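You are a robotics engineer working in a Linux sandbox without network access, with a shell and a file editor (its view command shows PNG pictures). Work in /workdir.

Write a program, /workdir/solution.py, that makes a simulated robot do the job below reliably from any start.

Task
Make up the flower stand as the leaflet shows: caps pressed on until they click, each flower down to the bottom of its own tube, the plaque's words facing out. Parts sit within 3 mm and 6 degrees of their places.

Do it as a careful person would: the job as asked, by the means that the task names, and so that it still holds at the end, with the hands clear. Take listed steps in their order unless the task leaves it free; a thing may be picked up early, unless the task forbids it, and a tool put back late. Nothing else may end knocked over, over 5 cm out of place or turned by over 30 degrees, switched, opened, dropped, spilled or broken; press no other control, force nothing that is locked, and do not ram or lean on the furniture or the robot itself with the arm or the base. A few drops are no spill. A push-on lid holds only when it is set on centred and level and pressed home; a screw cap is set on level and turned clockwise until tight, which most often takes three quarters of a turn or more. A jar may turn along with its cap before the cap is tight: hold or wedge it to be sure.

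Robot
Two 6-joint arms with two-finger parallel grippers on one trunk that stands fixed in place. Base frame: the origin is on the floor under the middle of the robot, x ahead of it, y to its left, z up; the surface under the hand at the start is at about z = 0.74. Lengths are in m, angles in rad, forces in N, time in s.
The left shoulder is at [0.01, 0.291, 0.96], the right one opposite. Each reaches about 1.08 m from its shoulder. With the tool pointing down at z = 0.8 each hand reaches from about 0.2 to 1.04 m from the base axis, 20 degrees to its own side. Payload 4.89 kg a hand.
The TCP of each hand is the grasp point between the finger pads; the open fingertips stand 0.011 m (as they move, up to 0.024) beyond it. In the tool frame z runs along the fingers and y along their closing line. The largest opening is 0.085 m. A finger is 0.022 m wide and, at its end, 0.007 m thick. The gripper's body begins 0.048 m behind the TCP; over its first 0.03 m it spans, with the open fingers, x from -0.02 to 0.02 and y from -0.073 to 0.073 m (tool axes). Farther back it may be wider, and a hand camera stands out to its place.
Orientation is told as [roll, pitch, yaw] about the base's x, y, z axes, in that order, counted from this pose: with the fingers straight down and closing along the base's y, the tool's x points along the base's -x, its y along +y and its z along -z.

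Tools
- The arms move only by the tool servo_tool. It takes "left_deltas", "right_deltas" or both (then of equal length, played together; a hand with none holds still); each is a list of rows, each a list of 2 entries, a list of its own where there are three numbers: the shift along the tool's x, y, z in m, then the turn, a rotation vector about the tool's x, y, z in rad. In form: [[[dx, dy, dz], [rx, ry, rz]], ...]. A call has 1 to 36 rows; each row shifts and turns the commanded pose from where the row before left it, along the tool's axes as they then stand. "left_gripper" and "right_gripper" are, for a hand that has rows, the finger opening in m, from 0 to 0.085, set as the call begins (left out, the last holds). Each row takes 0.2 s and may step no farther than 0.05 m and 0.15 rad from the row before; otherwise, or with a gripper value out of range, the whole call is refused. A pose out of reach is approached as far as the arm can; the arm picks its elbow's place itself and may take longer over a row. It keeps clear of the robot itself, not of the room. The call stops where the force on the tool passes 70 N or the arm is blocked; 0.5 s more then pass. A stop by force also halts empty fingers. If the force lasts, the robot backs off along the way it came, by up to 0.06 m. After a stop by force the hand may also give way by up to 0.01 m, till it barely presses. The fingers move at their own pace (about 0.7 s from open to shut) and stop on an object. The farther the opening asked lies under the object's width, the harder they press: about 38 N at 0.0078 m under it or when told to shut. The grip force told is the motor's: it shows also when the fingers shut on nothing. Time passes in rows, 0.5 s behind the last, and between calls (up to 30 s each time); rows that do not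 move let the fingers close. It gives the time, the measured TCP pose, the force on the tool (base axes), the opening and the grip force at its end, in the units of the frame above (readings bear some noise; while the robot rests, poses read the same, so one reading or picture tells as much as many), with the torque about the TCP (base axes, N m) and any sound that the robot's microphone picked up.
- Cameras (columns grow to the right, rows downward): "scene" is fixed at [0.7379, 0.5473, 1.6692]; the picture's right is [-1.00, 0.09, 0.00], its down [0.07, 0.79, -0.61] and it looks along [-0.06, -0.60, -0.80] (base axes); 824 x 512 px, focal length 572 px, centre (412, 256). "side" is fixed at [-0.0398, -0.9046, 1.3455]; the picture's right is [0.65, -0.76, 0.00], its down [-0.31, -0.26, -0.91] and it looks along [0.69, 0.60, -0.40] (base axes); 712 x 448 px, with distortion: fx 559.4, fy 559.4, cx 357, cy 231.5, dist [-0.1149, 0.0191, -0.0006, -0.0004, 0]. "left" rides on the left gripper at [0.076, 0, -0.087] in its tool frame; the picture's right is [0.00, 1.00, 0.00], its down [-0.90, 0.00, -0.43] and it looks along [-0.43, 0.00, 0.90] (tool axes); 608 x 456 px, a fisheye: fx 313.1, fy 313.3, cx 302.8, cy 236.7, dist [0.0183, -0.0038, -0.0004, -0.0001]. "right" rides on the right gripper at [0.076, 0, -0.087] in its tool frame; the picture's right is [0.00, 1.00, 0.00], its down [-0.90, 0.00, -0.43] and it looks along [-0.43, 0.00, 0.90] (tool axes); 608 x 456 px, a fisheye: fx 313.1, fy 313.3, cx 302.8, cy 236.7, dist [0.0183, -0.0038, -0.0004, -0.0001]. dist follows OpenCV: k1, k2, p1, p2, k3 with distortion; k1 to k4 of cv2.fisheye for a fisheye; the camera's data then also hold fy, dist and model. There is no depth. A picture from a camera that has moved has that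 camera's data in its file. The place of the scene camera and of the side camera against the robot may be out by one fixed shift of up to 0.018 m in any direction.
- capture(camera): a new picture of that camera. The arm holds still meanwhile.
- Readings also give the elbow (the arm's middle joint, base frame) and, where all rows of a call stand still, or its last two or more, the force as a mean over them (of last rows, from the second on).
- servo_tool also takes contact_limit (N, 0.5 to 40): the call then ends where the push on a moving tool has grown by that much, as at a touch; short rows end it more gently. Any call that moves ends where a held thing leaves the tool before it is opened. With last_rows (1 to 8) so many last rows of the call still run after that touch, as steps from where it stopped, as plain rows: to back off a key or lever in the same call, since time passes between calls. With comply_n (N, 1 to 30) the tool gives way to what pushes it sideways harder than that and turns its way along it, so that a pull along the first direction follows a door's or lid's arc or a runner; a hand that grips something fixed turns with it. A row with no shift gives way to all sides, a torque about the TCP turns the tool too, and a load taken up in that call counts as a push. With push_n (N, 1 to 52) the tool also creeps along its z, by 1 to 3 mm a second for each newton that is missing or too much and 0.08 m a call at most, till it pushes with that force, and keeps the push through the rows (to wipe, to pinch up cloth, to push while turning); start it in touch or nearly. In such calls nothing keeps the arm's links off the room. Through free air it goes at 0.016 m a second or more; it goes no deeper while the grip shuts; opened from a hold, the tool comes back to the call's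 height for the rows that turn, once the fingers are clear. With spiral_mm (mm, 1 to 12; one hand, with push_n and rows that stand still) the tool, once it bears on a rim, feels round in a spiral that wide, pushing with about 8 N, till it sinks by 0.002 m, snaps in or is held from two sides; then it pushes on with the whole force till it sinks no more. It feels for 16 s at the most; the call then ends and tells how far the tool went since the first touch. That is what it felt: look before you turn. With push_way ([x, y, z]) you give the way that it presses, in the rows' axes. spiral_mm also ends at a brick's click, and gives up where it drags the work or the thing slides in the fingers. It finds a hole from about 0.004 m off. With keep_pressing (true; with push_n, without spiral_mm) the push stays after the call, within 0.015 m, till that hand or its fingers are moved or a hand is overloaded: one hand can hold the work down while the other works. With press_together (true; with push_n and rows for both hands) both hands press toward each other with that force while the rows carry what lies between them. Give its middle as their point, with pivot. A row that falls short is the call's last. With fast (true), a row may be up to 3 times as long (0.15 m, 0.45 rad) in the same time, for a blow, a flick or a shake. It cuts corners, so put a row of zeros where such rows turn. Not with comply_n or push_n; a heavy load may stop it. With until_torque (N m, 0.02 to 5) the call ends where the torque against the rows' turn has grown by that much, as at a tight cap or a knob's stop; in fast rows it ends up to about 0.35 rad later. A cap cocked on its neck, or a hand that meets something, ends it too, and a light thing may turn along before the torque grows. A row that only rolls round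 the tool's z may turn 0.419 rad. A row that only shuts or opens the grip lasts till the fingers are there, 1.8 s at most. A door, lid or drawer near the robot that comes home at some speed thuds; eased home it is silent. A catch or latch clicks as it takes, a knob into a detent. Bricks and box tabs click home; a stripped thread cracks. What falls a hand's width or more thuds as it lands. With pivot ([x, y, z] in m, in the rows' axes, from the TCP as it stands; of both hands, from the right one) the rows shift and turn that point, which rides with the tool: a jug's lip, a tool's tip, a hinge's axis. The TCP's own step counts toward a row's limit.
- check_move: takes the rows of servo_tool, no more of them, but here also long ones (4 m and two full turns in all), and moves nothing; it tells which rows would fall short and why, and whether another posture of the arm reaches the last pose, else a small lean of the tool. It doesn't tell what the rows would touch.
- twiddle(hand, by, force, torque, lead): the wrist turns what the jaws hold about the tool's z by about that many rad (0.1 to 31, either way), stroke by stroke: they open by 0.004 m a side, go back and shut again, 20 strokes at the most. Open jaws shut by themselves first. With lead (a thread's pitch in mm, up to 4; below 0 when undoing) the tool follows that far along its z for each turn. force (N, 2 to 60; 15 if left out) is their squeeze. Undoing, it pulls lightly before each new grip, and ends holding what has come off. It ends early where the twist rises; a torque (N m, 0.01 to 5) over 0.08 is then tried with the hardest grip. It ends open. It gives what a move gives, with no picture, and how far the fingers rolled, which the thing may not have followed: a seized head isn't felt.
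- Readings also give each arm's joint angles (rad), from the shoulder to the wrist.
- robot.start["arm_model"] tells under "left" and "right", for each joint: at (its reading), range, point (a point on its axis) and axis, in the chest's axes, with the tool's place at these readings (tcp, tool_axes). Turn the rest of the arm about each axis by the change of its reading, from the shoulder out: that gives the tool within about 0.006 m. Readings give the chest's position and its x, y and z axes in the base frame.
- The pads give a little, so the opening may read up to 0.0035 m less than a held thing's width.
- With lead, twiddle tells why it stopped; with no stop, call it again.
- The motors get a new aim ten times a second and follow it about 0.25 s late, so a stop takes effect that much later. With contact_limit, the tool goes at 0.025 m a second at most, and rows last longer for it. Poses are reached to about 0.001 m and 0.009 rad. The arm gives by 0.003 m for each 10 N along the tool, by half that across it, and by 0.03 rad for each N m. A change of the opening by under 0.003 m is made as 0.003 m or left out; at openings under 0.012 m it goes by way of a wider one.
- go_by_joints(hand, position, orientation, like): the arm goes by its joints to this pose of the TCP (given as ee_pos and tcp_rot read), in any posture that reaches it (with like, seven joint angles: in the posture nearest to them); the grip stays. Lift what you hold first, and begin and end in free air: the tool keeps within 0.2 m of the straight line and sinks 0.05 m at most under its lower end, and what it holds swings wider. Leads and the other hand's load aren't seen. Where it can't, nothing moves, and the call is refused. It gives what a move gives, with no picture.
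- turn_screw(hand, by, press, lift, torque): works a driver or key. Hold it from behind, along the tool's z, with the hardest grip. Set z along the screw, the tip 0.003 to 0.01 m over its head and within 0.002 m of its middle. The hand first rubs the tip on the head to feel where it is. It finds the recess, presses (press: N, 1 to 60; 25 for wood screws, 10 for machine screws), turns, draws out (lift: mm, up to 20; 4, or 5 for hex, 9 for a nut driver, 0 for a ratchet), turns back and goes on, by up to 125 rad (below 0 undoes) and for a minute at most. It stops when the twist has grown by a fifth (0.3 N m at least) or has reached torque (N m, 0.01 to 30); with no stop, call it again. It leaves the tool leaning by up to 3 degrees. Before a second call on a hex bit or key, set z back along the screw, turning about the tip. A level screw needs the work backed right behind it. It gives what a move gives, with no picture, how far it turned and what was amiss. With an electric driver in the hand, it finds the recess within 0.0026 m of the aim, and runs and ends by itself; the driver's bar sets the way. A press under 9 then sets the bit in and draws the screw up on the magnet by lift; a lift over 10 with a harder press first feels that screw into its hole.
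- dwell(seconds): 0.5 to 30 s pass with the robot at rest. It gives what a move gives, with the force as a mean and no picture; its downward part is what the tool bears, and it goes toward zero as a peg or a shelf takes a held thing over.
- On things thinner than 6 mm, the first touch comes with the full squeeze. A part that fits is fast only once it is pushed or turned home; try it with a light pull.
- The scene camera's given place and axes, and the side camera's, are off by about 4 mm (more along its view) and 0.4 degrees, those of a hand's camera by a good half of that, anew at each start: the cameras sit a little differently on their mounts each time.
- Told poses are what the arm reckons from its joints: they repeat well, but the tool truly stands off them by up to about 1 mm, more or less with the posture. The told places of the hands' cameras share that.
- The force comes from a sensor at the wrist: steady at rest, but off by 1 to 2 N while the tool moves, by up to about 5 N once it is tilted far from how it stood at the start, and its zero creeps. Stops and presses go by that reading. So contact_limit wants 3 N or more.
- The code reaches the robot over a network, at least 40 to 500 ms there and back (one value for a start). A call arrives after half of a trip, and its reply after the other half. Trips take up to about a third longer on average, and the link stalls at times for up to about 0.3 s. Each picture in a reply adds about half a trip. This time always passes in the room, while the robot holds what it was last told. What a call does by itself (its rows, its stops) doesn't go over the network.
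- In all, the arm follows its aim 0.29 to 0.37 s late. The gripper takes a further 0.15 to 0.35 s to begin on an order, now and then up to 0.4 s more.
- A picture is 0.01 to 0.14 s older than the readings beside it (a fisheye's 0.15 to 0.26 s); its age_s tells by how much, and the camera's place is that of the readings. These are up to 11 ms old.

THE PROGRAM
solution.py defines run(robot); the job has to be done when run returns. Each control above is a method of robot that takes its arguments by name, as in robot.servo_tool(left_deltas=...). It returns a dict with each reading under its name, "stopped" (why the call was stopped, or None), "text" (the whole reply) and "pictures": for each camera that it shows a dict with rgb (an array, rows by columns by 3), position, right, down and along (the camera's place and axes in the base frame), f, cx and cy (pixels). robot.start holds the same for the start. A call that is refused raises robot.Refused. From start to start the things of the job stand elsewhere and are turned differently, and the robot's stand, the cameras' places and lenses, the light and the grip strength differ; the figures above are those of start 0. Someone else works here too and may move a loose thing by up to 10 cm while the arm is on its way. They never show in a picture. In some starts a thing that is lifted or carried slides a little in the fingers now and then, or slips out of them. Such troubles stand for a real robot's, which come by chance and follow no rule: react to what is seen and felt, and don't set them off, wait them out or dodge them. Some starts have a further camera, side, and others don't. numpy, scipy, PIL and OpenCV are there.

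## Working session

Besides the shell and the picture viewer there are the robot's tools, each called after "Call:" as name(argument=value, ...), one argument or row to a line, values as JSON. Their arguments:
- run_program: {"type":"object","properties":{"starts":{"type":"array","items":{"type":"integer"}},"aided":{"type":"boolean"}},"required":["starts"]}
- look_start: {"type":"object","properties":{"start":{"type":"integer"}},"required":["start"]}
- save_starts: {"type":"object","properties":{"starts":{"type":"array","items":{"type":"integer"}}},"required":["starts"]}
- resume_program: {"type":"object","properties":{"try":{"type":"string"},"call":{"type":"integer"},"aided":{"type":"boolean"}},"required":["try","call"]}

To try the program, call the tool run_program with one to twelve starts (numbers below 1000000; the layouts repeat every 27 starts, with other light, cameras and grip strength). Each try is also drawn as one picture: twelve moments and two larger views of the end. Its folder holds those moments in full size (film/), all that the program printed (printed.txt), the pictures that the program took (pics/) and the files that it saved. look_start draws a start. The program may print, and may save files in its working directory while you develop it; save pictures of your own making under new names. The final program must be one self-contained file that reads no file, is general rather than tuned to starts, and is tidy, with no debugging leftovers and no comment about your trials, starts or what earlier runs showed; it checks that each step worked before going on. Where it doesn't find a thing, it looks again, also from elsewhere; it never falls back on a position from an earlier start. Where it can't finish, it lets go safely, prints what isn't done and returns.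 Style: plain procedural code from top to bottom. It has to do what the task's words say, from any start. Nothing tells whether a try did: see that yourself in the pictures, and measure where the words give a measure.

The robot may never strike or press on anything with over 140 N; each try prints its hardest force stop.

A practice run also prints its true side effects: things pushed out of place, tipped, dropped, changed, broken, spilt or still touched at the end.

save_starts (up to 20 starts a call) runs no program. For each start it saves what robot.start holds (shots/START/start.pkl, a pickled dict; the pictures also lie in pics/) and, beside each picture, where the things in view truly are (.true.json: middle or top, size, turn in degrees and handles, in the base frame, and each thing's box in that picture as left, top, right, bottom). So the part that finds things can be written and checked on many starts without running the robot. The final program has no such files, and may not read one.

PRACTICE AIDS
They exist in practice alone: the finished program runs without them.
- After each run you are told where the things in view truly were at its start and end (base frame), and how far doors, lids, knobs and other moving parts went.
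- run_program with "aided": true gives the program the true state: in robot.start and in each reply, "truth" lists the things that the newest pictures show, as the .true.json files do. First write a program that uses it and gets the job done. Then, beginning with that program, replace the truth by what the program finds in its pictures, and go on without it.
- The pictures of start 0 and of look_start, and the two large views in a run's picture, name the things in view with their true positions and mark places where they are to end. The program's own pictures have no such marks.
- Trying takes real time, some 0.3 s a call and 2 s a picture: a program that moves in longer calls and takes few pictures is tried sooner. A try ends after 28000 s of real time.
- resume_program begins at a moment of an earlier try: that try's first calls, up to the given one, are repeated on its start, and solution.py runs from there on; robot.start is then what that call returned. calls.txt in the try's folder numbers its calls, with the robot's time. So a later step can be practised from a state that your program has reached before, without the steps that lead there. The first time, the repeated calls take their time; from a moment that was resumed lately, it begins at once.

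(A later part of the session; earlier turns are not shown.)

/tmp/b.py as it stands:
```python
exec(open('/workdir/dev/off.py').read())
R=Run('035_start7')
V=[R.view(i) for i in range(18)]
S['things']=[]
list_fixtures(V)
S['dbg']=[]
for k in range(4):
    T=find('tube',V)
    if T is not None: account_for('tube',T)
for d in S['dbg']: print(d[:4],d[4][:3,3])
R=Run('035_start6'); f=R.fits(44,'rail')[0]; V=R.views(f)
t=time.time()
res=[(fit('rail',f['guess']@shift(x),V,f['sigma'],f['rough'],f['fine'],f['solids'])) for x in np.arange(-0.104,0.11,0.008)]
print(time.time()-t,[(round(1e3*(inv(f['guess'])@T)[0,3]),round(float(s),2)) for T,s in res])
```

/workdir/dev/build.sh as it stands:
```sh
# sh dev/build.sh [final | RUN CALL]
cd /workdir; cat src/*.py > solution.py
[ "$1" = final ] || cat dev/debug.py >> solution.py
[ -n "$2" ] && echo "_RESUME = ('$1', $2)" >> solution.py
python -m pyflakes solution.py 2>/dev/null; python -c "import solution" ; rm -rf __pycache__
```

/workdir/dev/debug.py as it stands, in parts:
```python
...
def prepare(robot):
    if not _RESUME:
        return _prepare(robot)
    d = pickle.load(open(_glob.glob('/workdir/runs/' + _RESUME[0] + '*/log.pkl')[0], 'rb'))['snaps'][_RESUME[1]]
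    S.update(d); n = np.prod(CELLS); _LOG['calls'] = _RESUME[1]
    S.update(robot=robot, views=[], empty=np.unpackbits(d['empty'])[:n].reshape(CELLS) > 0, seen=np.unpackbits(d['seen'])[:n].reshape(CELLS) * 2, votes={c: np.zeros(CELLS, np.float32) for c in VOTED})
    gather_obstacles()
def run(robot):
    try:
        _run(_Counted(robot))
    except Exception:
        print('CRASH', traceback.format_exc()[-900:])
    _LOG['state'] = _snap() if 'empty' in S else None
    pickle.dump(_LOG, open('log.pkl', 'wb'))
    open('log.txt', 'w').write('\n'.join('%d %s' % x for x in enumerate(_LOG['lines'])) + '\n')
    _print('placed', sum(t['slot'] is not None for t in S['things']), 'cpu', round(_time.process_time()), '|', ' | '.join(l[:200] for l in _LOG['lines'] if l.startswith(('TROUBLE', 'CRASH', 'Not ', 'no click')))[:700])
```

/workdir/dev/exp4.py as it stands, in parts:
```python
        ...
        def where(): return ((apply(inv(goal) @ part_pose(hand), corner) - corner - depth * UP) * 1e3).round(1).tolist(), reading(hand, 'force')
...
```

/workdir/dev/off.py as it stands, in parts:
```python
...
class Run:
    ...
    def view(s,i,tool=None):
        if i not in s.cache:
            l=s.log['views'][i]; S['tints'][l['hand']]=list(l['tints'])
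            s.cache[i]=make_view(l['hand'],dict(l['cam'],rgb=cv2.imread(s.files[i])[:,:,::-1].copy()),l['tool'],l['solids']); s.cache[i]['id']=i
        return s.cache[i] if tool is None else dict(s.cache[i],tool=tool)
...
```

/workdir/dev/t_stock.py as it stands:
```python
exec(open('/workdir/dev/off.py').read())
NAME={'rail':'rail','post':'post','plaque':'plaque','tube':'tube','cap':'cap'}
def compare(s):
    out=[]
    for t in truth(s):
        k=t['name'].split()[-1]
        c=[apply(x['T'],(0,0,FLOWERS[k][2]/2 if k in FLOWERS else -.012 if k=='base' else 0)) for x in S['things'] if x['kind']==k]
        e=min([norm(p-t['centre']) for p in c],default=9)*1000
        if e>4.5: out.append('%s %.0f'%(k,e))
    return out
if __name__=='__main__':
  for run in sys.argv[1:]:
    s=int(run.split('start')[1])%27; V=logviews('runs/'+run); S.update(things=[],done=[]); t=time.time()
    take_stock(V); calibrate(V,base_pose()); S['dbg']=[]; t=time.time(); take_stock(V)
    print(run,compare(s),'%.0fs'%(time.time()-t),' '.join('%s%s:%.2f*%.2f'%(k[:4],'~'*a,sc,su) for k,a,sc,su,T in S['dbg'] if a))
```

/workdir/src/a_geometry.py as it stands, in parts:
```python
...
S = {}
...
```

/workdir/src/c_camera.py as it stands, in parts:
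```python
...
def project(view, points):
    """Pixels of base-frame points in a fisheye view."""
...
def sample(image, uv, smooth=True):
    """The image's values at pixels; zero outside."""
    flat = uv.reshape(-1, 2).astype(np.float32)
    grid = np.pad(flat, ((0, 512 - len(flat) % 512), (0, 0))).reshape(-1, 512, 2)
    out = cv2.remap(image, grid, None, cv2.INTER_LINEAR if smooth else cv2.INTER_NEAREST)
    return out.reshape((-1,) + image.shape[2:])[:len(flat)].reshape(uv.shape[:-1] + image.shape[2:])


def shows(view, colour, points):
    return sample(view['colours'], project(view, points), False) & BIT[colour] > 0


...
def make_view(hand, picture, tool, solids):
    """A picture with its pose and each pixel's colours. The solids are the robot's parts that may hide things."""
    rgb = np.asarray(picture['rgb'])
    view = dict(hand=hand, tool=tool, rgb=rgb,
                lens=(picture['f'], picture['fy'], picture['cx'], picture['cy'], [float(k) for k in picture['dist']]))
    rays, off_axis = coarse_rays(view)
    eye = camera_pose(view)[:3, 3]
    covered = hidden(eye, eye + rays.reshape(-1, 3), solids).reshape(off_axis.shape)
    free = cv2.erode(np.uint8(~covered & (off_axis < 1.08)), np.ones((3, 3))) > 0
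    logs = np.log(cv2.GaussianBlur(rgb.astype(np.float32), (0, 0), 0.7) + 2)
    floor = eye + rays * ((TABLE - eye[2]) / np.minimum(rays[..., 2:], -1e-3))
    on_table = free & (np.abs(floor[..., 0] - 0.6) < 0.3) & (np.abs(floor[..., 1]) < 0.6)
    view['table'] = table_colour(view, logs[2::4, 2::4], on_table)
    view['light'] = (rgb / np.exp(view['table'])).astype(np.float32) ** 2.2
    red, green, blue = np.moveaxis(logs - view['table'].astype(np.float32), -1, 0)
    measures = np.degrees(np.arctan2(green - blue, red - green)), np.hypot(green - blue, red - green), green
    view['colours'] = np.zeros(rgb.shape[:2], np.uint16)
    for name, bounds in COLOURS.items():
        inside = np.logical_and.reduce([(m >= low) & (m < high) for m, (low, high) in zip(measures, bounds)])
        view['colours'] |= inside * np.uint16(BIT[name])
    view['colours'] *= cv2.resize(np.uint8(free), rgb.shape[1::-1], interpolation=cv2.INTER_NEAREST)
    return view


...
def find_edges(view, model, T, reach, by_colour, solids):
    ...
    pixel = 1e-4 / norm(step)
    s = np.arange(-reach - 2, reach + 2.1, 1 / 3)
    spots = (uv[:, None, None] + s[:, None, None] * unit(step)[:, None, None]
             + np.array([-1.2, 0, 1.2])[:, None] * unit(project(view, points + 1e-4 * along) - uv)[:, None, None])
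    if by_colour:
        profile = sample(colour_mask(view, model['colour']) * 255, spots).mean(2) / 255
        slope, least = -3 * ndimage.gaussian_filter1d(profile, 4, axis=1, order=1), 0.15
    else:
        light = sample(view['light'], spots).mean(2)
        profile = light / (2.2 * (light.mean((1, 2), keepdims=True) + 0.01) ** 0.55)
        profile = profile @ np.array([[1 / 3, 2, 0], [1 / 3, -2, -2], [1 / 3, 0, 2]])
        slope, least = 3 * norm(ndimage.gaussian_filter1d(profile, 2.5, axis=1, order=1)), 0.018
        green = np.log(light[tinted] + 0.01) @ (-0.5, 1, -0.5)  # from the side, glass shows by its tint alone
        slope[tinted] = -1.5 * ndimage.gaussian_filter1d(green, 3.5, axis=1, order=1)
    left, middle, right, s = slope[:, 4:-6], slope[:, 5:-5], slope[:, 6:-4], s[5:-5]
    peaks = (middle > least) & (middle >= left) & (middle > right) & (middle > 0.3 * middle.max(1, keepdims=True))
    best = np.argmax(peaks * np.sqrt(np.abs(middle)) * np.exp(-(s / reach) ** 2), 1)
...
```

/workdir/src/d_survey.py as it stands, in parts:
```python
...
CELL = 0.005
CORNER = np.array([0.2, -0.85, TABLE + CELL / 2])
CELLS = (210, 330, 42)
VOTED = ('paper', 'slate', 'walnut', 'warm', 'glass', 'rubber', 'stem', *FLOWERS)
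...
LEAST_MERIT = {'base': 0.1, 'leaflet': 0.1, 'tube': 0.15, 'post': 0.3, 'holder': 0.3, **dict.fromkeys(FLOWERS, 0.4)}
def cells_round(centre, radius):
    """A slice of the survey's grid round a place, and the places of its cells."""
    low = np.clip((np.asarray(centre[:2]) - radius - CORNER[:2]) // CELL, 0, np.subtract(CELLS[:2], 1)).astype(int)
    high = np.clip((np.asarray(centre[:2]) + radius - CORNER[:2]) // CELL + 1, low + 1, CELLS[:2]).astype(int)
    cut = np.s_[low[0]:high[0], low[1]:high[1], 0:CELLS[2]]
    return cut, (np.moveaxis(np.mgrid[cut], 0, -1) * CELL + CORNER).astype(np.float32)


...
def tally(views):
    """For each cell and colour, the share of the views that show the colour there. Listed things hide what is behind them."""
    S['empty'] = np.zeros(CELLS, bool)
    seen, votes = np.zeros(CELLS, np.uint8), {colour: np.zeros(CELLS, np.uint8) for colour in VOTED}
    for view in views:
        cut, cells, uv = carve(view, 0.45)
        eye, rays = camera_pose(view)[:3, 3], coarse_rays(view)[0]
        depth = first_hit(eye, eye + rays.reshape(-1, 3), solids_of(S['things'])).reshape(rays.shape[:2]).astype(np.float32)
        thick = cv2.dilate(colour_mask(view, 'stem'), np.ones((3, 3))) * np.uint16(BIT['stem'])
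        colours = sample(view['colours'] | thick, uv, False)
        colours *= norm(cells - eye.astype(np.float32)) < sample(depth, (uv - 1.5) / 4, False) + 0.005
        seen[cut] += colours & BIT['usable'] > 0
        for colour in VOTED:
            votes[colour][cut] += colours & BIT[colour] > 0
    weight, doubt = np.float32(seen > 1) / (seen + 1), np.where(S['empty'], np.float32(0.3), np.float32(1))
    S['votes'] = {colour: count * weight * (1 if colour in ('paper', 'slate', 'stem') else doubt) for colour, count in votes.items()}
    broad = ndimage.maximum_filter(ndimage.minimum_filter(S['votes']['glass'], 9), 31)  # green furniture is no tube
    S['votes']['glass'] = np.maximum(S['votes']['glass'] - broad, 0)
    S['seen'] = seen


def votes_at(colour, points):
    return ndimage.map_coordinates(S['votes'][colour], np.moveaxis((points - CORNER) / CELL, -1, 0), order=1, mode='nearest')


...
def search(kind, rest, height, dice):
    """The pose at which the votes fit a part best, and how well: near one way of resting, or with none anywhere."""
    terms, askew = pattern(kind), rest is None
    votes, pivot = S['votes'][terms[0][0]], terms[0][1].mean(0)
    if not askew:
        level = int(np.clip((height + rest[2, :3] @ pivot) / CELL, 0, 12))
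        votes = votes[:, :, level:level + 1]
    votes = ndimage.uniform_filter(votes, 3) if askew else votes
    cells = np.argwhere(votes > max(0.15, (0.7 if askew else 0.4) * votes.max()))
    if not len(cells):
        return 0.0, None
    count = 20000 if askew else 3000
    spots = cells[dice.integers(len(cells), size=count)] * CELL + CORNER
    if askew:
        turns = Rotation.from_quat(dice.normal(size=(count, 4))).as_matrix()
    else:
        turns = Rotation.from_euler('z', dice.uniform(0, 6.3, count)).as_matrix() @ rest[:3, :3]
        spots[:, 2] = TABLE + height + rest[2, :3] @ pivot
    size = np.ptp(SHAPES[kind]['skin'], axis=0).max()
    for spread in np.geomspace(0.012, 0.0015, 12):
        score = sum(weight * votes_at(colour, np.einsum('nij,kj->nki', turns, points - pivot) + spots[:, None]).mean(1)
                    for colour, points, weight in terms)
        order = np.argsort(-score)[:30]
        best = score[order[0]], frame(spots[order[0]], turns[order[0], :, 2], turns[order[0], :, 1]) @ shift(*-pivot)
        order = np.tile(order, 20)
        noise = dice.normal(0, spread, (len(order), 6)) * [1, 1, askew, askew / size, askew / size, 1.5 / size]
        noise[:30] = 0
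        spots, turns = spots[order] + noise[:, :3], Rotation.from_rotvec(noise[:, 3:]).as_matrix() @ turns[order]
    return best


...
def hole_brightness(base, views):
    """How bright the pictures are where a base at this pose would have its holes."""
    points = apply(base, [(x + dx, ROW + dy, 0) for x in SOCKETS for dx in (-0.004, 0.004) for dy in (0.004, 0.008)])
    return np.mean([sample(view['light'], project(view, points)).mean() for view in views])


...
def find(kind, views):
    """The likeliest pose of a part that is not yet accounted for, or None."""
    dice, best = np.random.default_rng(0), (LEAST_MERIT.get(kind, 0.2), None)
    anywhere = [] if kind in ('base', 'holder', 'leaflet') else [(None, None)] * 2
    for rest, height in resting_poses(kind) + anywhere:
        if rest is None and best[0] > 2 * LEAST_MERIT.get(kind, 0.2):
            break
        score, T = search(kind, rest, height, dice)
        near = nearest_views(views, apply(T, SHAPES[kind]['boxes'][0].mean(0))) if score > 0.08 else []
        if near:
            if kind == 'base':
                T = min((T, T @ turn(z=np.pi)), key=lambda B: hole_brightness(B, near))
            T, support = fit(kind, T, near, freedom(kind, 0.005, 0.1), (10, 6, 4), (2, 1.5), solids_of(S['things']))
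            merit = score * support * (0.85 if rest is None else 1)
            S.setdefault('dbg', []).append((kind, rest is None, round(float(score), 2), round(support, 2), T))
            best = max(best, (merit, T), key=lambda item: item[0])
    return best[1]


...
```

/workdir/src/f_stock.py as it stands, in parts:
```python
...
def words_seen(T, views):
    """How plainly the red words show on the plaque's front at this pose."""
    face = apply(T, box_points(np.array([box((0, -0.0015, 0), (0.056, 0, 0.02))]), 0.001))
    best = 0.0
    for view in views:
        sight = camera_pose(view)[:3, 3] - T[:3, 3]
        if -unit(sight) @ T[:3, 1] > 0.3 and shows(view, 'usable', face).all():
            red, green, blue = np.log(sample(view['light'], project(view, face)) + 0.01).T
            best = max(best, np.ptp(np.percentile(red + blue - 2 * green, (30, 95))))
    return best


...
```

```bash
cd /workdir && cat > dev/sub.py <<'E'
def sub(f,a,b):
    f='/workdir/src/'+f if '/' not in f else f
    s=open(f).read(); assert s.count(a)==1,(f,a,s.count(a)); open(f,'w').write(s.replace(a,b))
E
python3 - <<'E'
exec(open('/workdir/dev/sub.py').read())
sub('d_survey.py',"""    dice, best = np.random.default_rng(0), (LEAST_MERIT.get(kind, 0.2), None)
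""","""    least = LEAST_MERIT.get(kind, 0.2)
    dice, best = np.random.default_rng(0), (least, None)
""")
sub('d_survey.py',"best[0] > 2 * LEAST_MERIT.get(kind, 0.2):","best[0] > (1.1 if kind == 'tube' else 2) * least:")
E
sh dev/build.sh; (python3 dev/t_stock.py 007_start0 007_start11 010_start14 010_start16 010_start17 010_start20 > /tmp/o1 2>&1 &  python3 dev/t_stock.py 010_start24 010_start25 010_start26 010_start27 010_start5 010_start9 > /tmp/o2 2>&1; wait); grep -h start /tmp/o1 /tmp/o2 | cut -c1-260; grep -h -A5 Trace /tmp/o1 /tmp/o2
```

```text
007_start0 ['rose 9000', 'tube 5', 'tube 6'] 13s rose~:1.02*0.06 rose~:1.01*0.04 dais~:1.33*0.97 gerb~:1.27*0.67 gerb~:1.30*0.67 carn~:1.67*0.91
007_start11 ['carnation 9000', 'daisy 9000'] 17s rose~:1.34*0.95 dais~:0.42*0.20 dais~:0.41*0.35 gerb~:1.36*0.98 carn~:0.62*0.23 carn~:0.64*0.13
010_start14 ['carnation 9000'] 22s post~:0.59*0.81 post~:0.59*0.80 rose~:1.56*0.96 dais~:1.24*0.94 gerb~:1.27*0.95 carn~:0.48*0.33
010_start16 [] 19s post~:0.65*0.85 post~:0.65*0.86 rose~:1.46*0.98 dais~:1.38*0.98 gerb~:1.31*0.98 carn~:1.63*0.93
010_start17 ['gerbera 11'] 16s post~:0.70*0.86 post~:0.70*0.87 rose~:1.43*0.93 dais~:1.31*0.94 gerb~:0.92*0.89 gerb~:0.91*0.89 carn~:1.42*0.98
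010_start20 [] 19s post~:0.73*0.83 post~:0.73*0.83 rose~:1.56*0.96 dais~:1.41*0.98 gerb~:1.37*0.93 carn~:1.50*0.87
010_start24 ['carnation 7', 'rose 22'] 14s cap~:0.54*0.64 cap~:0.54*0.56 rose~:1.36*0.36 rose~:1.37*0.37 dais~:1.41*0.98 gerb~:1.34*0.97 carn~:0.93*0.17 carn~:0.95*0.96
010_start25 [] 20s post~:0.70*0.84 post~:0.70*0.82 rose~:1.13*0.75 rose~:1.13*0.79 dais~:1.41*0.98 gerb~:1.46*0.92 carn~:1.44*0.87
010_start26 [] 17s rose~:1.63*0.93 dais~:1.38*0.95 gerb~:1.41*0.98 carn~:1.41*0.95
010_start27 ['rose 43'] 19s post~:0.76*0.72 post~:0.75*0.73 rose~:1.32*0.52 rose~:1.33*0.51 dais~:1.32*0.98 gerb~:1.38*0.70 carn~:1.65*0.99
010_start5 ['daisy 6'] 14s rose~:1.62*0.88 dais~:1.01*0.60 dais~:1.01*0.57 gerb~:1.50*0.92 carn~:1.56*0.79
010_start9 [] 16s rose~:1.52*0.98 dais~:1.54*0.93 gerb~:1.26*0.95 carn~:1.48*0.96
```

Call:
run_program(
  starts=[0,5,9,13,16,17,25,26],
)

```text
start 0: the program ran to its end; ended at 1746 s after 839 calls; force stops 0; side effects: none; picture: runs/036_start0/film.png
truly, at the start (base frame, m): slate stand base middle [0.731, -0.155, 0.752], turned -90.0 degrees; stand post middle [0.855, -0.09, 0.78], turned -75.0 degrees; stand post middle [0.663, 0.185, 0.78], turned -109.0 degrees; top rail middle [0.537, -0.114, 0.746], turned -86.0 degrees; water tube middle [0.843, 0.27, 0.805], turned -90.0 degrees; short rose middle [0.853, -0.656, 0.752], turned -93.0 degrees; water tube middle [0.843, 0.21, 0.805], turned -90.0 degrees; short daisy middle [0.651, -0.535, 0.764], turned -14.0 degrees; water tube middle [0.843, 0.15, 0.805], turned -90.0 degrees; short gerbera middle [0.913, -0.165, 0.756], turned -172.0 degrees; water tube middle [0.843, 0.09, 0.805], turned -90.0 degrees; short carnation middle [0.643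, -0.268, 0.754], turned 172.0 degrees; gift plaque middle [0.704, -0.414, 0.772], turned -117.0 degrees; tube cap middle [0.612, 0.115, 0.747], turned 71.0 degrees; tube cap middle [0.628, -0.109, 0.747], turned 3.0 degrees; tube cap middle [0.842, 0.014, 0.747], turned 0.0 degrees
truly, at the end (base frame, m): slate stand base middle [0.731, -0.155, 0.752], turned -89.0 degrees; stand post middle [0.741, -0.292, 0.79], turned -89.0 degrees; stand post middle [0.738, -0.018, 0.79], turned -89.0 degrees; top rail middle [0.74, -0.155, 0.822], turned -89.0 degrees; water tube middle [0.741, -0.248, 0.805], turned -134.0 degrees; short rose middle [0.738, -0.061, 0.845], turned 105.0 degrees; water tube middle [0.739, -0.124, 0.805], turned -74.0 degrees; short daisy middle [0.738, -0.126, 0.851], turned 115.0 degrees; water tube middle [0.738, -0.062, 0.806], turned -72.0 degrees; short gerbera middle [0.913, -0.165, 0.756], turned -172.0 degrees; water tube middle [0.74, -0.186, 0.805], turned -119.0 degrees; short carnation middle [0.739, -0.25, 0.862], turned 108.0 degrees; gift plaque middle [0.701, -0.156, 0.774], turned -89.0 degrees; tube cap middle [0.738, -0.062, 0.861], turned 40.0 degrees; tube cap middle [0.739, -0.124, 0.861], turned 51.0 degrees; tube cap middle [0.741, -0.248, 0.861], turned -89.0 degrees
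placed 15 cpu 257 | TROUBLE no way to take hold of the gerbera | TROUBLE no way to take hold of the gerbera | TROUBLE no way to take hold of the gerbera | TROUBLE no way to take hold of the gerbera | TROUBLE no way to take hold of the gerbera | TROUBLE no way to take hold of the gerbera | TROUBLE no way to take hold of the gerbera | TROUBLE the rose is not in the fingers | TROUBLE the rose is not in the fingers | TROUBLE the daisy is not in the fingers | Not done: gerbera

start 5: the program ran to its end; ended at 1632 s after 680 calls; force stops 0; side effects: none; picture: runs/036_start5/film.png
truly, at the start (base frame, m): slate stand base middle [0.774, -0.077, 0.752], turned -92.0 degrees; stand post middle [0.863, -0.002, 0.78], turned -143.0 degrees; stand post middle [0.717, 0.309, 0.78], turned 74.0 degrees; top rail middle [0.652, -0.007, 0.746], turned 89.0 degrees; water tube middle [0.882, 0.282, 0.805], turned -86.0 degrees; short rose middle [0.595, -0.237, 0.752], turned 102.0 degrees; water tube middle [0.886, 0.223, 0.805], turned -86.0 degrees; short daisy middle [0.935, -0.498, 0.754], turned 6.0 degrees; water tube middle [0.89, 0.163, 0.805], turned -86.0 degrees; short gerbera middle [0.848, -0.078, 0.754], turned 7.0 degrees; water tube middle [0.894, 0.103, 0.805], turned -86.0 degrees; short carnation middle [0.988, -0.108, 0.799], turned 173.0 degrees; gift plaque middle [0.727, -0.376, 0.772], turned -81.0 degrees; tube cap middle [0.72, 0.124, 0.747], turned -137.0 degrees; tube cap middle [0.573, 0.143, 0.747], turned 174.0 degrees; tube cap middle [0.793, 0.308, 0.747], turned 138.0 degrees
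truly, at the end (base frame, m): slate stand base middle [0.774, -0.077, 0.752], turned -92.0 degrees; stand post middle [0.777, -0.214, 0.79], turned -92.0 degrees; stand post middle [0.787, 0.06, 0.79], turned 88.0 degrees; top rail middle [0.783, -0.077, 0.822], turned 88.0 degrees; water tube middle [0.785, 0.016, 0.806], turned -73.0 degrees; short rose middle [0.787, 0.016, 0.845], turned 75.0 degrees; water tube middle [0.784, -0.046, 0.805], turned -72.0 degrees; short daisy middle [0.782, -0.047, 0.851], turned 98.0 degrees; water tube middle [0.779, -0.17, 0.805], turned -119.0 degrees; short gerbera middle [0.779, -0.109, 0.832], turned 59.0 degrees; water tube middle [0.781, -0.109, 0.806], turned -42.0 degrees; short carnation middle [0.781, -0.17, 0.862], turned -108.0 degrees; gift plaque middle [0.744, -0.076, 0.774], turned -92.0 degrees; tube cap middle [0.784, -0.046, 0.861], turned 178.0 degrees; tube cap middle [0.786, 0.016, 0.861], turned 164.0 degrees; tube cap middle [0.779, -0.17, 0.861], turned 151.0 degrees
placed 16 cpu 238 | TROUBLE no way to take hold of the gerbera | TROUBLE no way to take hold of the gerbera | TROUBLE no clear way for the right hand | TROUBLE no clear way for the right hand

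start 9: the program ran to its end; ended at 1329 s after 608 calls; force stops 0; side effects: none; picture: runs/036_start9/film.png
truly, at the start (base frame, m): slate stand base middle [0.654, -0.065, 0.752], turned -93.0 degrees; stand post middle [0.488, 0.209, 0.78], turned -39.0 degrees; stand post middle [0.474, 0.13, 0.78], turned 87.0 degrees; top rail middle [0.771, -0.058, 0.746], turned -87.0 degrees; water tube middle [0.794, 0.374, 0.805], turned -95.0 degrees; short rose middle [0.666, -0.463, 0.752], turned 167.0 degrees; water tube middle [0.789, 0.315, 0.805], turned -95.0 degrees; short daisy middle [0.507, -0.271, 0.754], turned -167.0 degrees; water tube middle [0.783, 0.255, 0.805], turned -95.0 degrees; short gerbera middle [0.7, -0.604, 0.755], turned -32.0 degrees; water tube middle [0.778, 0.195, 0.805], turned -95.0 degrees; short carnation middle [0.716, -0.346, 0.755], turned -5.0 degrees; gift plaque middle [0.633, -0.36, 0.772], turned -90.0 degrees; tube cap middle [0.546, -0.02, 0.747], turned -148.0 degrees; tube cap middle [0.38, -0.065, 0.747], turned -22.0 degrees; tube cap middle [0.908, 0.133, 0.747], turned 99.0 degrees
truly, at the end (base frame, m): slate stand base middle [0.655, -0.065, 0.752], turned -93.0 degrees; stand post middle [0.655, -0.203, 0.79], turned -93.0 degrees; stand post middle [0.671, 0.071, 0.79], turned 87.0 degrees; top rail middle [0.663, -0.066, 0.822], turned -93.0 degrees; water tube middle [0.668, 0.026, 0.806], turned -144.0 degrees; short rose middle [0.668, 0.028, 0.845], turned 131.0 degrees; water tube middle [0.661, -0.097, 0.805], turned -128.0 degrees; short daisy middle [0.663, -0.036, 0.851], turned 95.0 degrees; water tube middle [0.664, -0.035, 0.805], turned -156.0 degrees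; short gerbera middle [0.66, -0.098, 0.832], turned 42.0 degrees; water tube middle [0.658, -0.159, 0.805], turned -130.0 degrees; short carnation middle [0.657, -0.16, 0.862], turned 91.0 degrees; gift plaque middle [0.625, -0.064, 0.774], turned -93.0 degrees; tube cap middle [0.668, 0.026, 0.861], turned -127.0 degrees; tube cap middle [0.664, -0.035, 0.861], turned -7.0 degrees; tube cap middle [0.661, -0.097, 0.861], turned 106.0 degrees
placed 16 cpu 191 |

start 13: the program ran to its end; ended at 1573 s after 720 calls; force stops 0; side effects: none; picture: runs/036_start13/film.png
truly, at the start (base frame, m): slate stand base middle [0.643, 0.053, 0.752], turned 88.0 degrees; stand post middle [0.756, 0.133, 0.78], turned -161.0 degrees; stand post middle [0.477, 0.322, 0.78], turned -9.0 degrees; top rail middle [0.431, 0.029, 0.746], turned 61.0 degrees; water tube middle [0.782, 0.447, 0.805], turned -93.0 degrees; short rose middle [0.464, -0.266, 0.752], turned -48.0 degrees; water tube middle [0.779, 0.387, 0.805], turned -93.0 degrees; short daisy middle [0.805, -0.446, 0.754], turned -95.0 degrees; water tube middle [0.777, 0.327, 0.805], turned -93.0 degrees; short gerbera middle [0.619, -0.427, 0.755], turned 134.0 degrees; water tube middle [0.774, 0.267, 0.805], turned -93.0 degrees; short carnation middle [0.817, -0.028, 0.754], turned 176.0 degrees; gift plaque middle [0.669, -0.248, 0.772], turned -54.0 degrees; tube cap middle [0.664, 0.409, 0.747], turned -149.0 degrees; tube cap middle [0.926, 0.324, 0.747], turned -99.0 degrees; tube cap middle [0.841, 0.162, 0.747], turned -155.0 degrees
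truly, at the end (base frame, m): slate stand base middle [0.643, 0.053, 0.752], turned 88.0 degrees; stand post middle [0.64, 0.191, 0.79], turned -92.0 degrees; stand post middle [0.63, -0.083, 0.79], turned -92.0 degrees; top rail middle [0.635, 0.054, 0.822], turned 88.0 degrees; water tube middle [0.631, -0.038, 0.805], turned -155.0 degrees; short rose middle [0.464, -0.266, 0.752], turned -48.0 degrees; water tube middle [0.636, 0.084, 0.805], turned -142.0 degrees; short daisy middle [0.635, 0.022, 0.851], turned -127.0 degrees; water tube middle [0.638, 0.146, 0.806], turned -110.0 degrees; short gerbera middle [0.636, 0.083, 0.832], turned 74.0 degrees; water tube middle [0.633, 0.022, 0.805], turned -135.0 degrees; short carnation middle [0.637, 0.144, 0.862], turned 120.0 degrees; gift plaque middle [0.672, 0.052, 0.774], turned 88.0 degrees; tube cap middle [0.636, 0.084, 0.861], turned -158.0 degrees; tube cap middle [0.638, 0.146, 0.861], turned -110.0 degrees; tube cap middle [0.631, -0.038, 0.861], turned -146.0 degrees
placed 15 cpu 328 | TROUBLE the rail is not in the fingers | TROUBLE no clear way for the left hand | TROUBLE no clear way for the left hand | TROUBLE no clear way for the left hand | TROUBLE no clear way for the left hand | TROUBLE no clear way for the left hand | TROUBLE no clear way for the left hand | TROUBLE no clear way for the left hand | Not done: rose

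start 16: the program did not end by itself; ended at 358 s after 155 calls; force stops 0; side effects: none; picture: runs/036_start16/film.png
truly, at the start (base frame, m): slate stand base middle [0.508, 0.092, 0.752], turned 178.0 degrees; stand post middle [0.617, 0.199, 0.78], turned 112.0 degrees; stand post middle [0.772, 0.471, 0.78], turned 149.0 degrees; top rail middle [0.452, -0.128, 0.746], turned -96.0 degrees; water tube middle [0.719, 0.392, 0.805], turned -85.0 degrees; short rose middle [0.825, -0.341, 0.752], turned 151.0 degrees; water tube middle [0.724, 0.332, 0.805], turned -85.0 degrees; short daisy middle [0.546, -0.408, 0.754], turned -74.0 degrees; water tube middle [0.73, 0.273, 0.805], turned -85.0 degrees; short gerbera middle [0.709, -0.119, 0.755], turned 161.0 degrees; water tube middle [0.735, 0.213, 0.805], turned -85.0 degrees; short carnation middle [0.724, 0.063, 0.754], turned -10.0 degrees; gift plaque middle [0.55, -0.148, 0.772], turned -105.0 degrees; tube cap middle [0.549, 0.241, 0.747], turned -160.0 degrees; tube cap middle [0.552, 0.329, 0.747], turned 5.0 degrees; tube cap middle [0.479, 0.187, 0.747], turned 1.0 degrees
truly, at the end (base frame, m): slate stand base middle [0.508, 0.092, 0.752], turned 178.0 degrees; stand post middle [0.371, 0.089, 0.79], turned -2.0 degrees; stand post middle [0.644, 0.08, 0.79], turned -2.0 degrees; top rail middle [0.382, -0.122, 0.746], turned -96.0 degrees; water tube middle [0.719, 0.392, 0.805], turned -85.0 degrees; short rose middle [0.825, -0.341, 0.752], turned 151.0 degrees; water tube middle [0.724, 0.332, 0.805], turned -85.0 degrees; short daisy middle [0.546, -0.408, 0.754], turned -74.0 degrees; water tube middle [0.73, 0.273, 0.805], turned -85.0 degrees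; short gerbera middle [0.709, -0.119, 0.755], turned 161.0 degrees; water tube middle [0.735, 0.213, 0.805], turned -85.0 degrees; short carnation middle [0.724, 0.063, 0.754], turned -10.0 degrees; gift plaque middle [0.509, 0.122, 0.774], turned 178.0 degrees; tube cap middle [0.549, 0.241, 0.747], turned -160.0 degrees; tube cap middle [0.552, 0.329, 0.747], turned 5.0 degrees; tube cap middle [0.479, 0.187, 0.747], turned 1.0 degrees

start 17: the program ran to its end; ended at 1682 s after 724 calls; force stops 0; side effects: none; picture: runs/036_start17/film.png
truly, at the start (base frame, m): slate stand base middle [0.67, -0.145, 0.752], turned -94.0 degrees; stand post middle [0.545, 0.393, 0.78], turned -61.0 degrees; stand post middle [0.774, 0.04, 0.78], turned 79.0 degrees; top rail middle [0.573, -0.113, 0.746], turned -89.0 degrees; water tube middle [0.805, 0.312, 0.805], turned -94.0 degrees; short rose middle [0.667, -0.576, 0.752], turned 31.0 degrees; water tube middle [0.8, 0.252, 0.805], turned -94.0 degrees; short daisy middle [0.821, -0.645, 0.754], turned 134.0 degrees; water tube middle [0.796, 0.193, 0.805], turned -94.0 degrees; short gerbera middle [0.835, -0.42, 0.818], turned -113.0 degrees; water tube middle [0.791, 0.133, 0.805], turned -94.0 degrees; short carnation middle [0.871, -0.393, 0.755], turned -8.0 degrees; gift plaque middle [0.551, -0.433, 0.772], turned -124.0 degrees; tube cap middle [0.799, -0.153, 0.747], turned -128.0 degrees; tube cap middle [0.768, -0.071, 0.747], turned -68.0 degrees; tube cap middle [0.704, 0.306, 0.747], turned -152.0 degrees
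truly, at the end (base frame, m): slate stand base middle [0.67, -0.145, 0.752], turned -94.0 degrees; stand post middle [0.667, -0.283, 0.79], turned -95.0 degrees; stand post middle [0.689, -0.01, 0.79], turned 86.0 degrees; top rail middle [0.678, -0.146, 0.822], turned -95.0 degrees; water tube middle [0.685, -0.054, 0.805], turned -158.0 degrees; short rose middle [0.685, -0.053, 0.845], turned 104.0 degrees; water tube middle [0.675, -0.177, 0.805], turned -161.0 degrees; short daisy middle [0.679, -0.117, 0.851], turned 95.0 degrees; water tube middle [0.67, -0.238, 0.805], turned -143.0 degrees; short gerbera middle [0.674, -0.177, 0.832], turned 92.0 degrees; water tube middle [0.681, -0.115, 0.805], turned -84.0 degrees; short carnation middle [0.67, -0.239, 0.862], turned 137.0 degrees; gift plaque middle [0.64, -0.144, 0.774], turned -94.0 degrees; tube cap middle [0.675, -0.177, 0.861], turned 174.0 degrees; tube cap middle [0.67, -0.238, 0.861], turned 140.0 degrees; tube cap middle [0.681, -0.115, 0.861], turned -179.0 degrees
placed 16 cpu 251 | TROUBLE the gerbera is not in the fingers | TROUBLE the rose is not in the fingers

start 25: the program ran to its end; ended at 1591 s after 683 calls; force stops 0; side effects: none; picture: runs/036_start25/film.png
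truly, at the start (base frame, m): slate stand base middle [0.712, 0.041, 0.752], turned -91.0 degrees; stand post middle [0.834, 0.071, 0.78], turned -41.0 degrees; stand post middle [0.831, 0.502, 0.78], turned -34.0 degrees; top rail middle [0.561, -0.005, 0.746], turned 88.0 degrees; water tube middle [0.855, 0.406, 0.805], turned -97.0 degrees; short rose middle [0.918, -0.281, 0.752], turned 135.0 degrees; water tube middle [0.848, 0.346, 0.805], turned -97.0 degrees; short daisy middle [0.568, -0.304, 0.754], turned -111.0 degrees; water tube middle [0.841, 0.287, 0.805], turned -97.0 degrees; short gerbera middle [0.756, -0.262, 0.755], turned 54.0 degrees; water tube middle [0.833, 0.227, 0.805], turned -97.0 degrees; short carnation middle [0.799, -0.083, 0.775], turned 55.0 degrees; gift plaque middle [0.693, -0.269, 0.772], turned -90.0 degrees; tube cap middle [0.666, 0.242, 0.747], turned -93.0 degrees; tube cap middle [0.595, 0.283, 0.747], turned 57.0 degrees; tube cap middle [0.723, 0.516, 0.747], turned -106.0 degrees
truly, at the end (base frame, m): slate stand base middle [0.712, 0.041, 0.752], turned -91.0 degrees; stand post middle [0.716, -0.096, 0.79], turned -92.0 degrees; stand post middle [0.724, 0.178, 0.79], turned -91.0 degrees; top rail middle [0.72, 0.041, 0.822], turned 88.0 degrees; water tube middle [0.722, 0.134, 0.805], turned -142.0 degrees; short rose middle [0.723, 0.134, 0.845], turned 113.0 degrees; water tube middle [0.721, 0.072, 0.805], turned -144.0 degrees; short daisy middle [0.72, 0.072, 0.851], turned 97.0 degrees; water tube middle [0.719, 0.011, 0.805], turned -141.0 degrees; short gerbera middle [0.719, 0.012, 0.832], turned 39.0 degrees; water tube middle [0.717, -0.051, 0.805], turned -129.0 degrees; short carnation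 middle [0.717, -0.053, 0.862], turned 165.0 degrees; gift plaque middle [0.682, 0.042, 0.774], turned -91.0 degrees; tube cap middle [0.717, -0.051, 0.861], turned -103.0 degrees; tube cap middle [0.722, 0.134, 0.861], turned 13.0 degrees; tube cap middle [0.719, 0.011, 0.861], turned -119.0 degrees
placed 16 cpu 202 | TROUBLE no clear way for the right hand | TROUBLE the carnation is not in the fingers

start 26: the program did not end by itself; ended at 76 s after 32 calls; force stops 0; side effects: none; picture: runs/036_start26/film.png
truly, at the start (base frame, m): slate stand base middle [0.616, 0.051, 0.752], turned -90.0 degrees; stand post middle [0.694, -0.014, 0.757], turned 1.0 degrees; stand post middle [0.346, 0.072, 0.78], turned 161.0 degrees; top rail middle [0.476, -0.043, 0.746], turned 79.0 degrees; water tube middle [0.742, 0.408, 0.805], turned -92.0 degrees; short rose middle [0.799, -0.01, 0.807], turned -68.0 degrees; water tube middle [0.74, 0.348, 0.805], turned -92.0 degrees; short daisy middle [0.532, -0.498, 0.754], turned 85.0 degrees; water tube middle [0.738, 0.288, 0.805], turned -92.0 degrees; short gerbera middle [0.81, -0.322, 0.755], turned 69.0 degrees; water tube middle [0.736, 0.228, 0.805], turned -92.0 degrees; short carnation middle [0.496, -0.339, 0.754], turned 83.0 degrees; gift plaque middle [0.575, -0.206, 0.772], turned -94.0 degrees; tube cap middle [0.609, 0.44, 0.747], turned 30.0 degrees; tube cap middle [0.462, 0.227, 0.747], turned -163.0 degrees; tube cap middle [0.816, 0.275, 0.747], turned 148.0 degrees
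truly, at the end (base frame, m): slate stand base middle [0.616, 0.051, 0.752], turned -90.0 degrees; stand post middle [0.694, -0.014, 0.757], turned 1.0 degrees; stand post middle [0.346, 0.072, 0.78], turned 161.0 degrees; top rail middle [0.476, -0.043, 0.746], turned 79.0 degrees; water tube middle [0.742, 0.408, 0.805], turned -92.0 degrees; short rose middle [0.799, -0.01, 0.807], turned -68.0 degrees; water tube middle [0.74, 0.348, 0.805], turned -92.0 degrees; short daisy middle [0.532, -0.498, 0.754], turned 85.0 degrees; water tube middle [0.738, 0.288, 0.805], turned -92.0 degrees; short gerbera middle [0.81, -0.322, 0.755], turned 69.0 degrees; water tube middle [0.736, 0.228, 0.805], turned -92.0 degrees; short carnation middle [0.496, -0.339, 0.754], turned 83.0 degrees; gift plaque middle [0.575, -0.206, 0.772], turned -94.0 degrees; tube cap middle [0.609, 0.44, 0.747], turned 30.0 degrees; tube cap middle [0.462, 0.227, 0.747], turned -163.0 degrees; tube cap middle [0.816, 0.275, 0.747], turned 148.0 degrees
```

```bash
cd /workdir
for s in 16 26; do ls runs/036_start$s; cat runs/036_start$s/printed.txt | tail -5; tail -3 runs/036_start$s/calls.txt | cut -c1-200; done; free -m; dmesg 2>/dev/null | tail -5; cat /sys/fs/cgroup/memory.events 2>/dev/null; cat /sys/fs/cgroup/memory.peak /sys/fs/cgroup/memory.max 2>/dev/null; df -h /workdir /tmp; ps aux --sort=-rss | head -5
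```

```text
calls.txt
film
film.png
pics
printed.txt
solution.py
153 357.1 s servo_tool
154 357.4 s capture
155 357.8 s capture
calls.txt
film
film.png
pics
printed.txt
solution.py
30 72.6 s capture
31 76.2 s servo_tool
32 76.3 s capture
               total        used        free      shared  buff/cache   available
Mem:            3984         284        3786          13          74        3699
Swap:              0           0           0
Filesystem      Size  Used Avail Use% Mounted on
/dev/vda        252G  4.2G   77G   6% /
/dev/vda        252G  4.2G   77G   6% /
USER       PID %CPU %MEM    VSZ   RSS TTY      STAT START   TIME COMMAND
root         1  0.4  0.3  66160 13916 ?        S<Ll Dec29   3:38 /process_api --firecracker-init --addr 0.0.0.0:2024 --max-ws-buffer-size 32768 --block-local-connections --log-vsock-port 5002 --control-vsock-port 5001 --listen-vsock-port 2024 --tcp-readiness-only --auth-required
agent     7991  0.0  0.1   7112  4228 ?        R    12:27   0:00 ps aux --sort=-rss
agent      434  0.0  0.0   6100  3316 ?        Ss   Dec29   0:00 bash /dev/fd/3
```

```bash
cd /workdir && grep -n "'light'\]\|'rgb'\]\|S\['votes'\]" src/*.py | cut -c1-170; python3 - <<'E'
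exec(open('/workdir/dev/sub.py').read())
sub('c_camera.py',"""    view['light'] = (rgb / np.exp(view['table'])).astype(np.float32) ** 2.2
""","""    view['light'] = np.uint16(np.minimum(2000 * (rgb / np.exp(view['table'])) ** 2.2, 65535))
""")
sub('c_camera.py',"""def shows(view, colour, points):""",'''def light_at(view, uv):
    """The light at pixels, as a share of the table's."""
    return sample(view['light'], uv) * np.float32(1 / 2000)


def shows(view, colour, points):''')
sub('c_camera.py',"sample(view['light'], spots).mean(2)","light_at(view, spots).mean(2)")
sub('d_survey.py',"sample(view['light'], project(view, points))","light_at(view, project(view, points))")
sub('f_stock.py',"sample(view['light'], project(view, face))","light_at(view, project(view, face))")
sub('d_survey.py',"""    return cut, (np.moveaxis(np.mgrid[cut], 0, -1) * CELL + CORNER).astype(np.float32)
""","""    axes = [np.float32(index * CELL + first) for index, first in zip(np.ogrid[cut], CORNER)]
    return cut, np.stack(np.broadcast_arrays(*axes), -1)
""")
sub('d_survey.py','''    """For each cell and colour, the share of the views that show the colour there. Listed things hide what is behind them."""
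    S['empty'] = np.zeros(CELLS, bool)
    seen, votes = np.zeros(CELLS, np.uint8), {colour: np.zeros(CELLS, np.uint8) for colour in VOTED}
''','''    """For each cell and colour, the percentage of the views that show the colour there. Listed things hide what is behind them."""
    S['empty'], seen = np.zeros(CELLS, bool), np.zeros(CELLS, np.uint8)
    votes = S['votes'] = {colour: np.zeros(CELLS, np.uint8) for colour in VOTED}
''')
sub('d_survey.py',"""    weight, doubt = np.float32(seen > 1) / (seen + 1), np.where(S['empty'], np.float32(0.3), np.float32(1))
    S['votes'] = {colour: count * weight * (1 if colour in ('paper', 'slate', 'stem') else doubt) for colour, count in votes.items()}
    broad = ndimage.maximum_filter(ndimage.minimum_filter(S['votes']['glass'], 9), 31)  # green furniture is no tube
    S['votes']['glass'] = np.maximum(S['votes']['glass'] - broad, 0)
""","""    weight, doubt = 100 * np.float32(seen > 1) / (seen + 1), np.where(S['empty'], np.float32(0.3), np.float32(1))
    for colour, count in votes.items():
        count[:] = np.rint(count * weight * (1 if colour in ('paper', 'slate', 'stem') else doubt))
    broad = ndimage.maximum_filter(ndimage.minimum_filter(votes['glass'], 9), 31)  # green furniture is no tube
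    votes['glass'] -= np.minimum(votes['glass'], broad)
""")
sub('d_survey.py',"""def votes_at(colour, points):
    return ndimage.map_coordinates(S['votes'][colour], np.moveaxis((points - CORNER) / CELL, -1, 0), order=1, mode='nearest')
""",'''def mean_vote(colour, points, turns, spots):
    """The mean share of the votes at the points, for each of many ways to turn and place them."""
    out = []
    for k in range(0, len(spots), 1000):
        places = (turns[k:k + 1000] @ points.T + (spots[k:k + 1000] - CORNER)[..., None]).swapaxes(0, 1) / CELL
        out.append(ndimage.map_coordinates(S['votes'][colour], places, np.float32, order=1, mode='nearest').mean(1) / 100)
    return np.concatenate(out)
''')
sub('d_survey.py',"""    votes = ndimage.uniform_filter(votes, 3) if askew else votes
    cells = np.argwhere(votes > max(0.15, (0.7 if askew else 0.4) * votes.max()))
""","""    votes = ndimage.uniform_filter(votes, 3, np.float32) if askew else votes
    cells = np.argwhere(votes > max(15, (0.7 if askew else 0.4) * votes.max()))
""")
sub('d_survey.py',"""        score = sum(weight * votes_at(colour, np.einsum('nij,kj->nki', turns, points - pivot) + spots[:, None]).mean(1)
                    for colour, points, weight in terms)
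""","""        score = sum(weight * mean_vote(colour, points - pivot, turns, spots) for colour, points, weight in terms)
""")
sub('/workdir/dev/debug.py',"np.zeros(CELLS, np.float32) for c","np.zeros(CELLS, np.uint8) for c")
sub('/workdir/dev/debug.py',"'cpu', round(_time.process_time()),","'cpu', round(_time.process_time()), 'MB', __import__('resource').getrusage(0).ru_maxrss // 1024,")
E
python3 /tmp/b.py
```

```text
src/c_camera.py:55:    rows, columns = view['rgb'].shape[:2]
src/c_camera.py:80:    rgb = np.asarray(picture['rgb'])
src/c_camera.py:91:    view['light'] = (rgb / np.exp(view['table'])).astype(np.float32) ** 2.2
src/c_camera.py:141:    keep &= (uv.min(1) > reach + 3) & ((view['rgb'].shape[1::-1] - uv).min(1) > reach + 3)
src/c_camera.py:158:        light = sample(view['light'], spots).mean(2)
src/d_survey.py:48:    S['votes'] = {colour: count * weight * (1 if colour in ('paper', 'slate', 'stem') else doubt) for colour, count in votes.items()}
src/d_survey.py:49:    broad = ndimage.maximum_filter(ndimage.minimum_filter(S['votes']['glass'], 9), 31)  # green furniture is no tube
src/d_survey.py:50:    S['votes']['glass'] = np.maximum(S['votes']['glass'] - broad, 0)
src/d_survey.py:55:    return ndimage.map_coordinates(S['votes'][colour], np.moveaxis((points - CORNER) / CELL, -1, 0), order=1, mode='nearest')
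src/d_survey.py:61:    votes = S['votes'][SHAPES[kind]['colour']][cut]
src/d_survey.py:99:    votes, pivot = S['votes'][terms[0][0]], terms[0][1].mean(0)
src/d_survey.py:144:    return np.mean([sample(view['light'], project(view, points)).mean() for view in views])
src/f_stock.py:27:            red, green, blue = np.log(sample(view['light'], project(view, face)) + 0.01).T
start peak 84 now 84
log peak 107 now 106
views peak 189 now 178
tally peak 329 now 207
leaflet peak 329 now 227
base peak 329 now 227
rail peak 329 now 227
post peak 329 now 227
tube peak 329 now 227
cap peak 329 now 227
rose peak 329 now 227
askew rail peak 329 now 231
askew post peak 329 now 231
askew tube peak 329 now 231
askew cap peak 329 now 231
  missing ['daisy']
stock peak 337 now 268
plan peak 337 now 268
plan peak 337 now 272
plan peak 337 now 272
```

```bash
cd /workdir && v() { grep -v "  base \[" runs/$1/log.txt | sed 's/  */ /g' | cut -c1-110; }; echo == 0; v 036_start0 | sed -n '/FILL 12/,$p' | grep -v "mate\|short"; echo == 13; v 036_start13 | grep -B6 -A6 "rail is not"; v 036_start13 | sed -n '/FILL 13/,/FILL 14/p' | head -30
```

```text
== 0
184 FILL 12 gerbera call 486 t 1040
185 TROUBLE no way to take hold of the gerbera
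187 missing []
188 FILL 12 gerbera call 508 t 1080
189 TROUBLE no way to take hold of the gerbera
190 missing []
191 FILL 12 gerbera call 528 t 1122
192 TROUBLE no way to take hold of the gerbera
193 missing []
194 FILL 12 gerbera call 548 t 1156
195 TROUBLE no way to take hold of the gerbera
196 missing []
197 FILL 12 gerbera call 568 t 1192
198 TROUBLE no way to take hold of the gerbera
199 missing []
200 FILL 12 gerbera call 588 t 1227
201 TROUBLE no way to take hold of the gerbera
203 missing []
204 FILL 12 gerbera call 609 t 1262
205 TROUBLE no way to take hold of the gerbera
206 FILL 13 rose call 611 t 1280
207 look rose 0.93 [0.5 4. ]
208 plan right 2.28 [ 0.818 -0.655 0.774] 8 0.029
209 grip 7.1 21.7
210 TROUBLE the rose is not in the fingers
211 missing []
212 FILL 13 rose call 648 t 1344
214 look rose 0.92 [ 1.3 22.2]
215 plan right 2.29 [ 0.819 -0.655 0.773] 8 0.029
216 grip 7.1 8.4
217 TROUBLE the rose is not in the fingers
218 missing []
219 FILL 13 rose call 686 t 1412
220 look rose 0.92 [ 1.2 21.2]
221 plan right 2.28 [ 0.818 -0.654 0.775] 8 0.029
223 grip 5.6 29.7
224 put 75 7
227 measure 0.75 [-3.9 -0.6 0.4] [-3.1 41.7 -0. ]
230 measure 0.73 [0.5 0. 0.5] [ 0.1 -0.9 0. ]
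231 lower False 8.6 [2.1, 0.7, 0.0] 4.0
232 bloom 1 0.79 -2.0
234 bloom 1 0.79 -4.0
235 FILL 14 daisy call 721 t 1494
236 look daisy 0.96 [0.3 1.8]
237 plan right 1.39 [ 0.64 -0.583 0.779] 29 0.029
238 grip 5.3 0.1
239 TROUBLE the daisy is not in the fingers
240 missing []
241 FILL 14 daisy call 761 t 1566
242 look daisy 0.96 [0.8 3. ]
243 plan right 1.39 [ 0.64 -0.584 0.779] 29 0.029
244 grip 4.7 5.5
245 put 60 0
248 measure 0.76 [-0.8 0.2 1.8] [ 0.2 2.3 -0. ]
251 measure 0.71 [ 0.5 0.1 -0.7] [ 1.1 -1.1 0. ]
252 lower True 2.9 [1.6, 0.1, 1.1] 4.3
253 bloom 1 0.58 -4.0
255 bloom 1 0.6 -1.0
256 FILL 15 carnation call 794 t 1642
257 look carnation 0.92 [1.1 0.6]
258 plan left 1.38 [0.529 0.279 0.772] 24 0.029
259 grip 4.7 5.7
260 put 60 0
263 measure 0.73 [-0.6 -0.6 1.2] [-2.4 6.7 0. ]
266 measure 0.71 [0.1 0.2 0.4] [-0.1 -4.2 -0. ]
267 lower True 2.8 [-0.7, -0.5, 1.2] 4.3
268 bloom 1 0.71 -3.0
270 bloom 1 0.87 -1.0
271 Not done: gerbera
== 13
35 lower True 0.7 [-0.2, -0.2, 0.2] 2.7
37 seated [(0.78), (0.64), (0.71)] [-0.4 -0.2 -0.2] 0.6
38 FILL 3 rail call 125 t 262
39 look rail 0.99 [0.6 3.2]
40 plan right 0.03 [0.431 0.028 0.763] 0 0.072
41 grip 0.0 30.4
42 TROUBLE the rail is not in the fingers
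43 missing []
44 FILL 3 rail call 161 t 322
45 short 3.2 7 [0.0, -0.7, 0.1]
46 look rail 0.99 [0.3 5.3]
47 plan right 0.03 [ 0.464 -0.055 0.763] 0 0.072
48 grip 48.0 37.8
193 FILL 13 rose call 498 t 1018
194 short 5.2 3 [0.4, 0.0, -0.5]
195 TROUBLE no clear way for the left hand
196 missing []
197 FILL 13 rose call 521 t 1089
198 TROUBLE no clear way for the left hand
199 missing []
200 FILL 13 rose call 541 t 1140
201 TROUBLE no clear way for the left hand
202 missing []
203 FILL 13 rose call 561 t 1188
204 TROUBLE no clear way for the left hand
205 short 3.0 5 [-0.3, -0.6, 0.1]
206 missing []
207 FILL 13 rose call 582 t 1234
208 TROUBLE no clear way for the left hand
209 missing []
210 FILL 13 rose call 602 t 1282
211 TROUBLE no clear way for the left hand
212 missing []
213 FILL 13 rose call 622 t 1326
214 TROUBLE no clear way for the left hand
215 FILL 14 daisy call 624 t 1350
```

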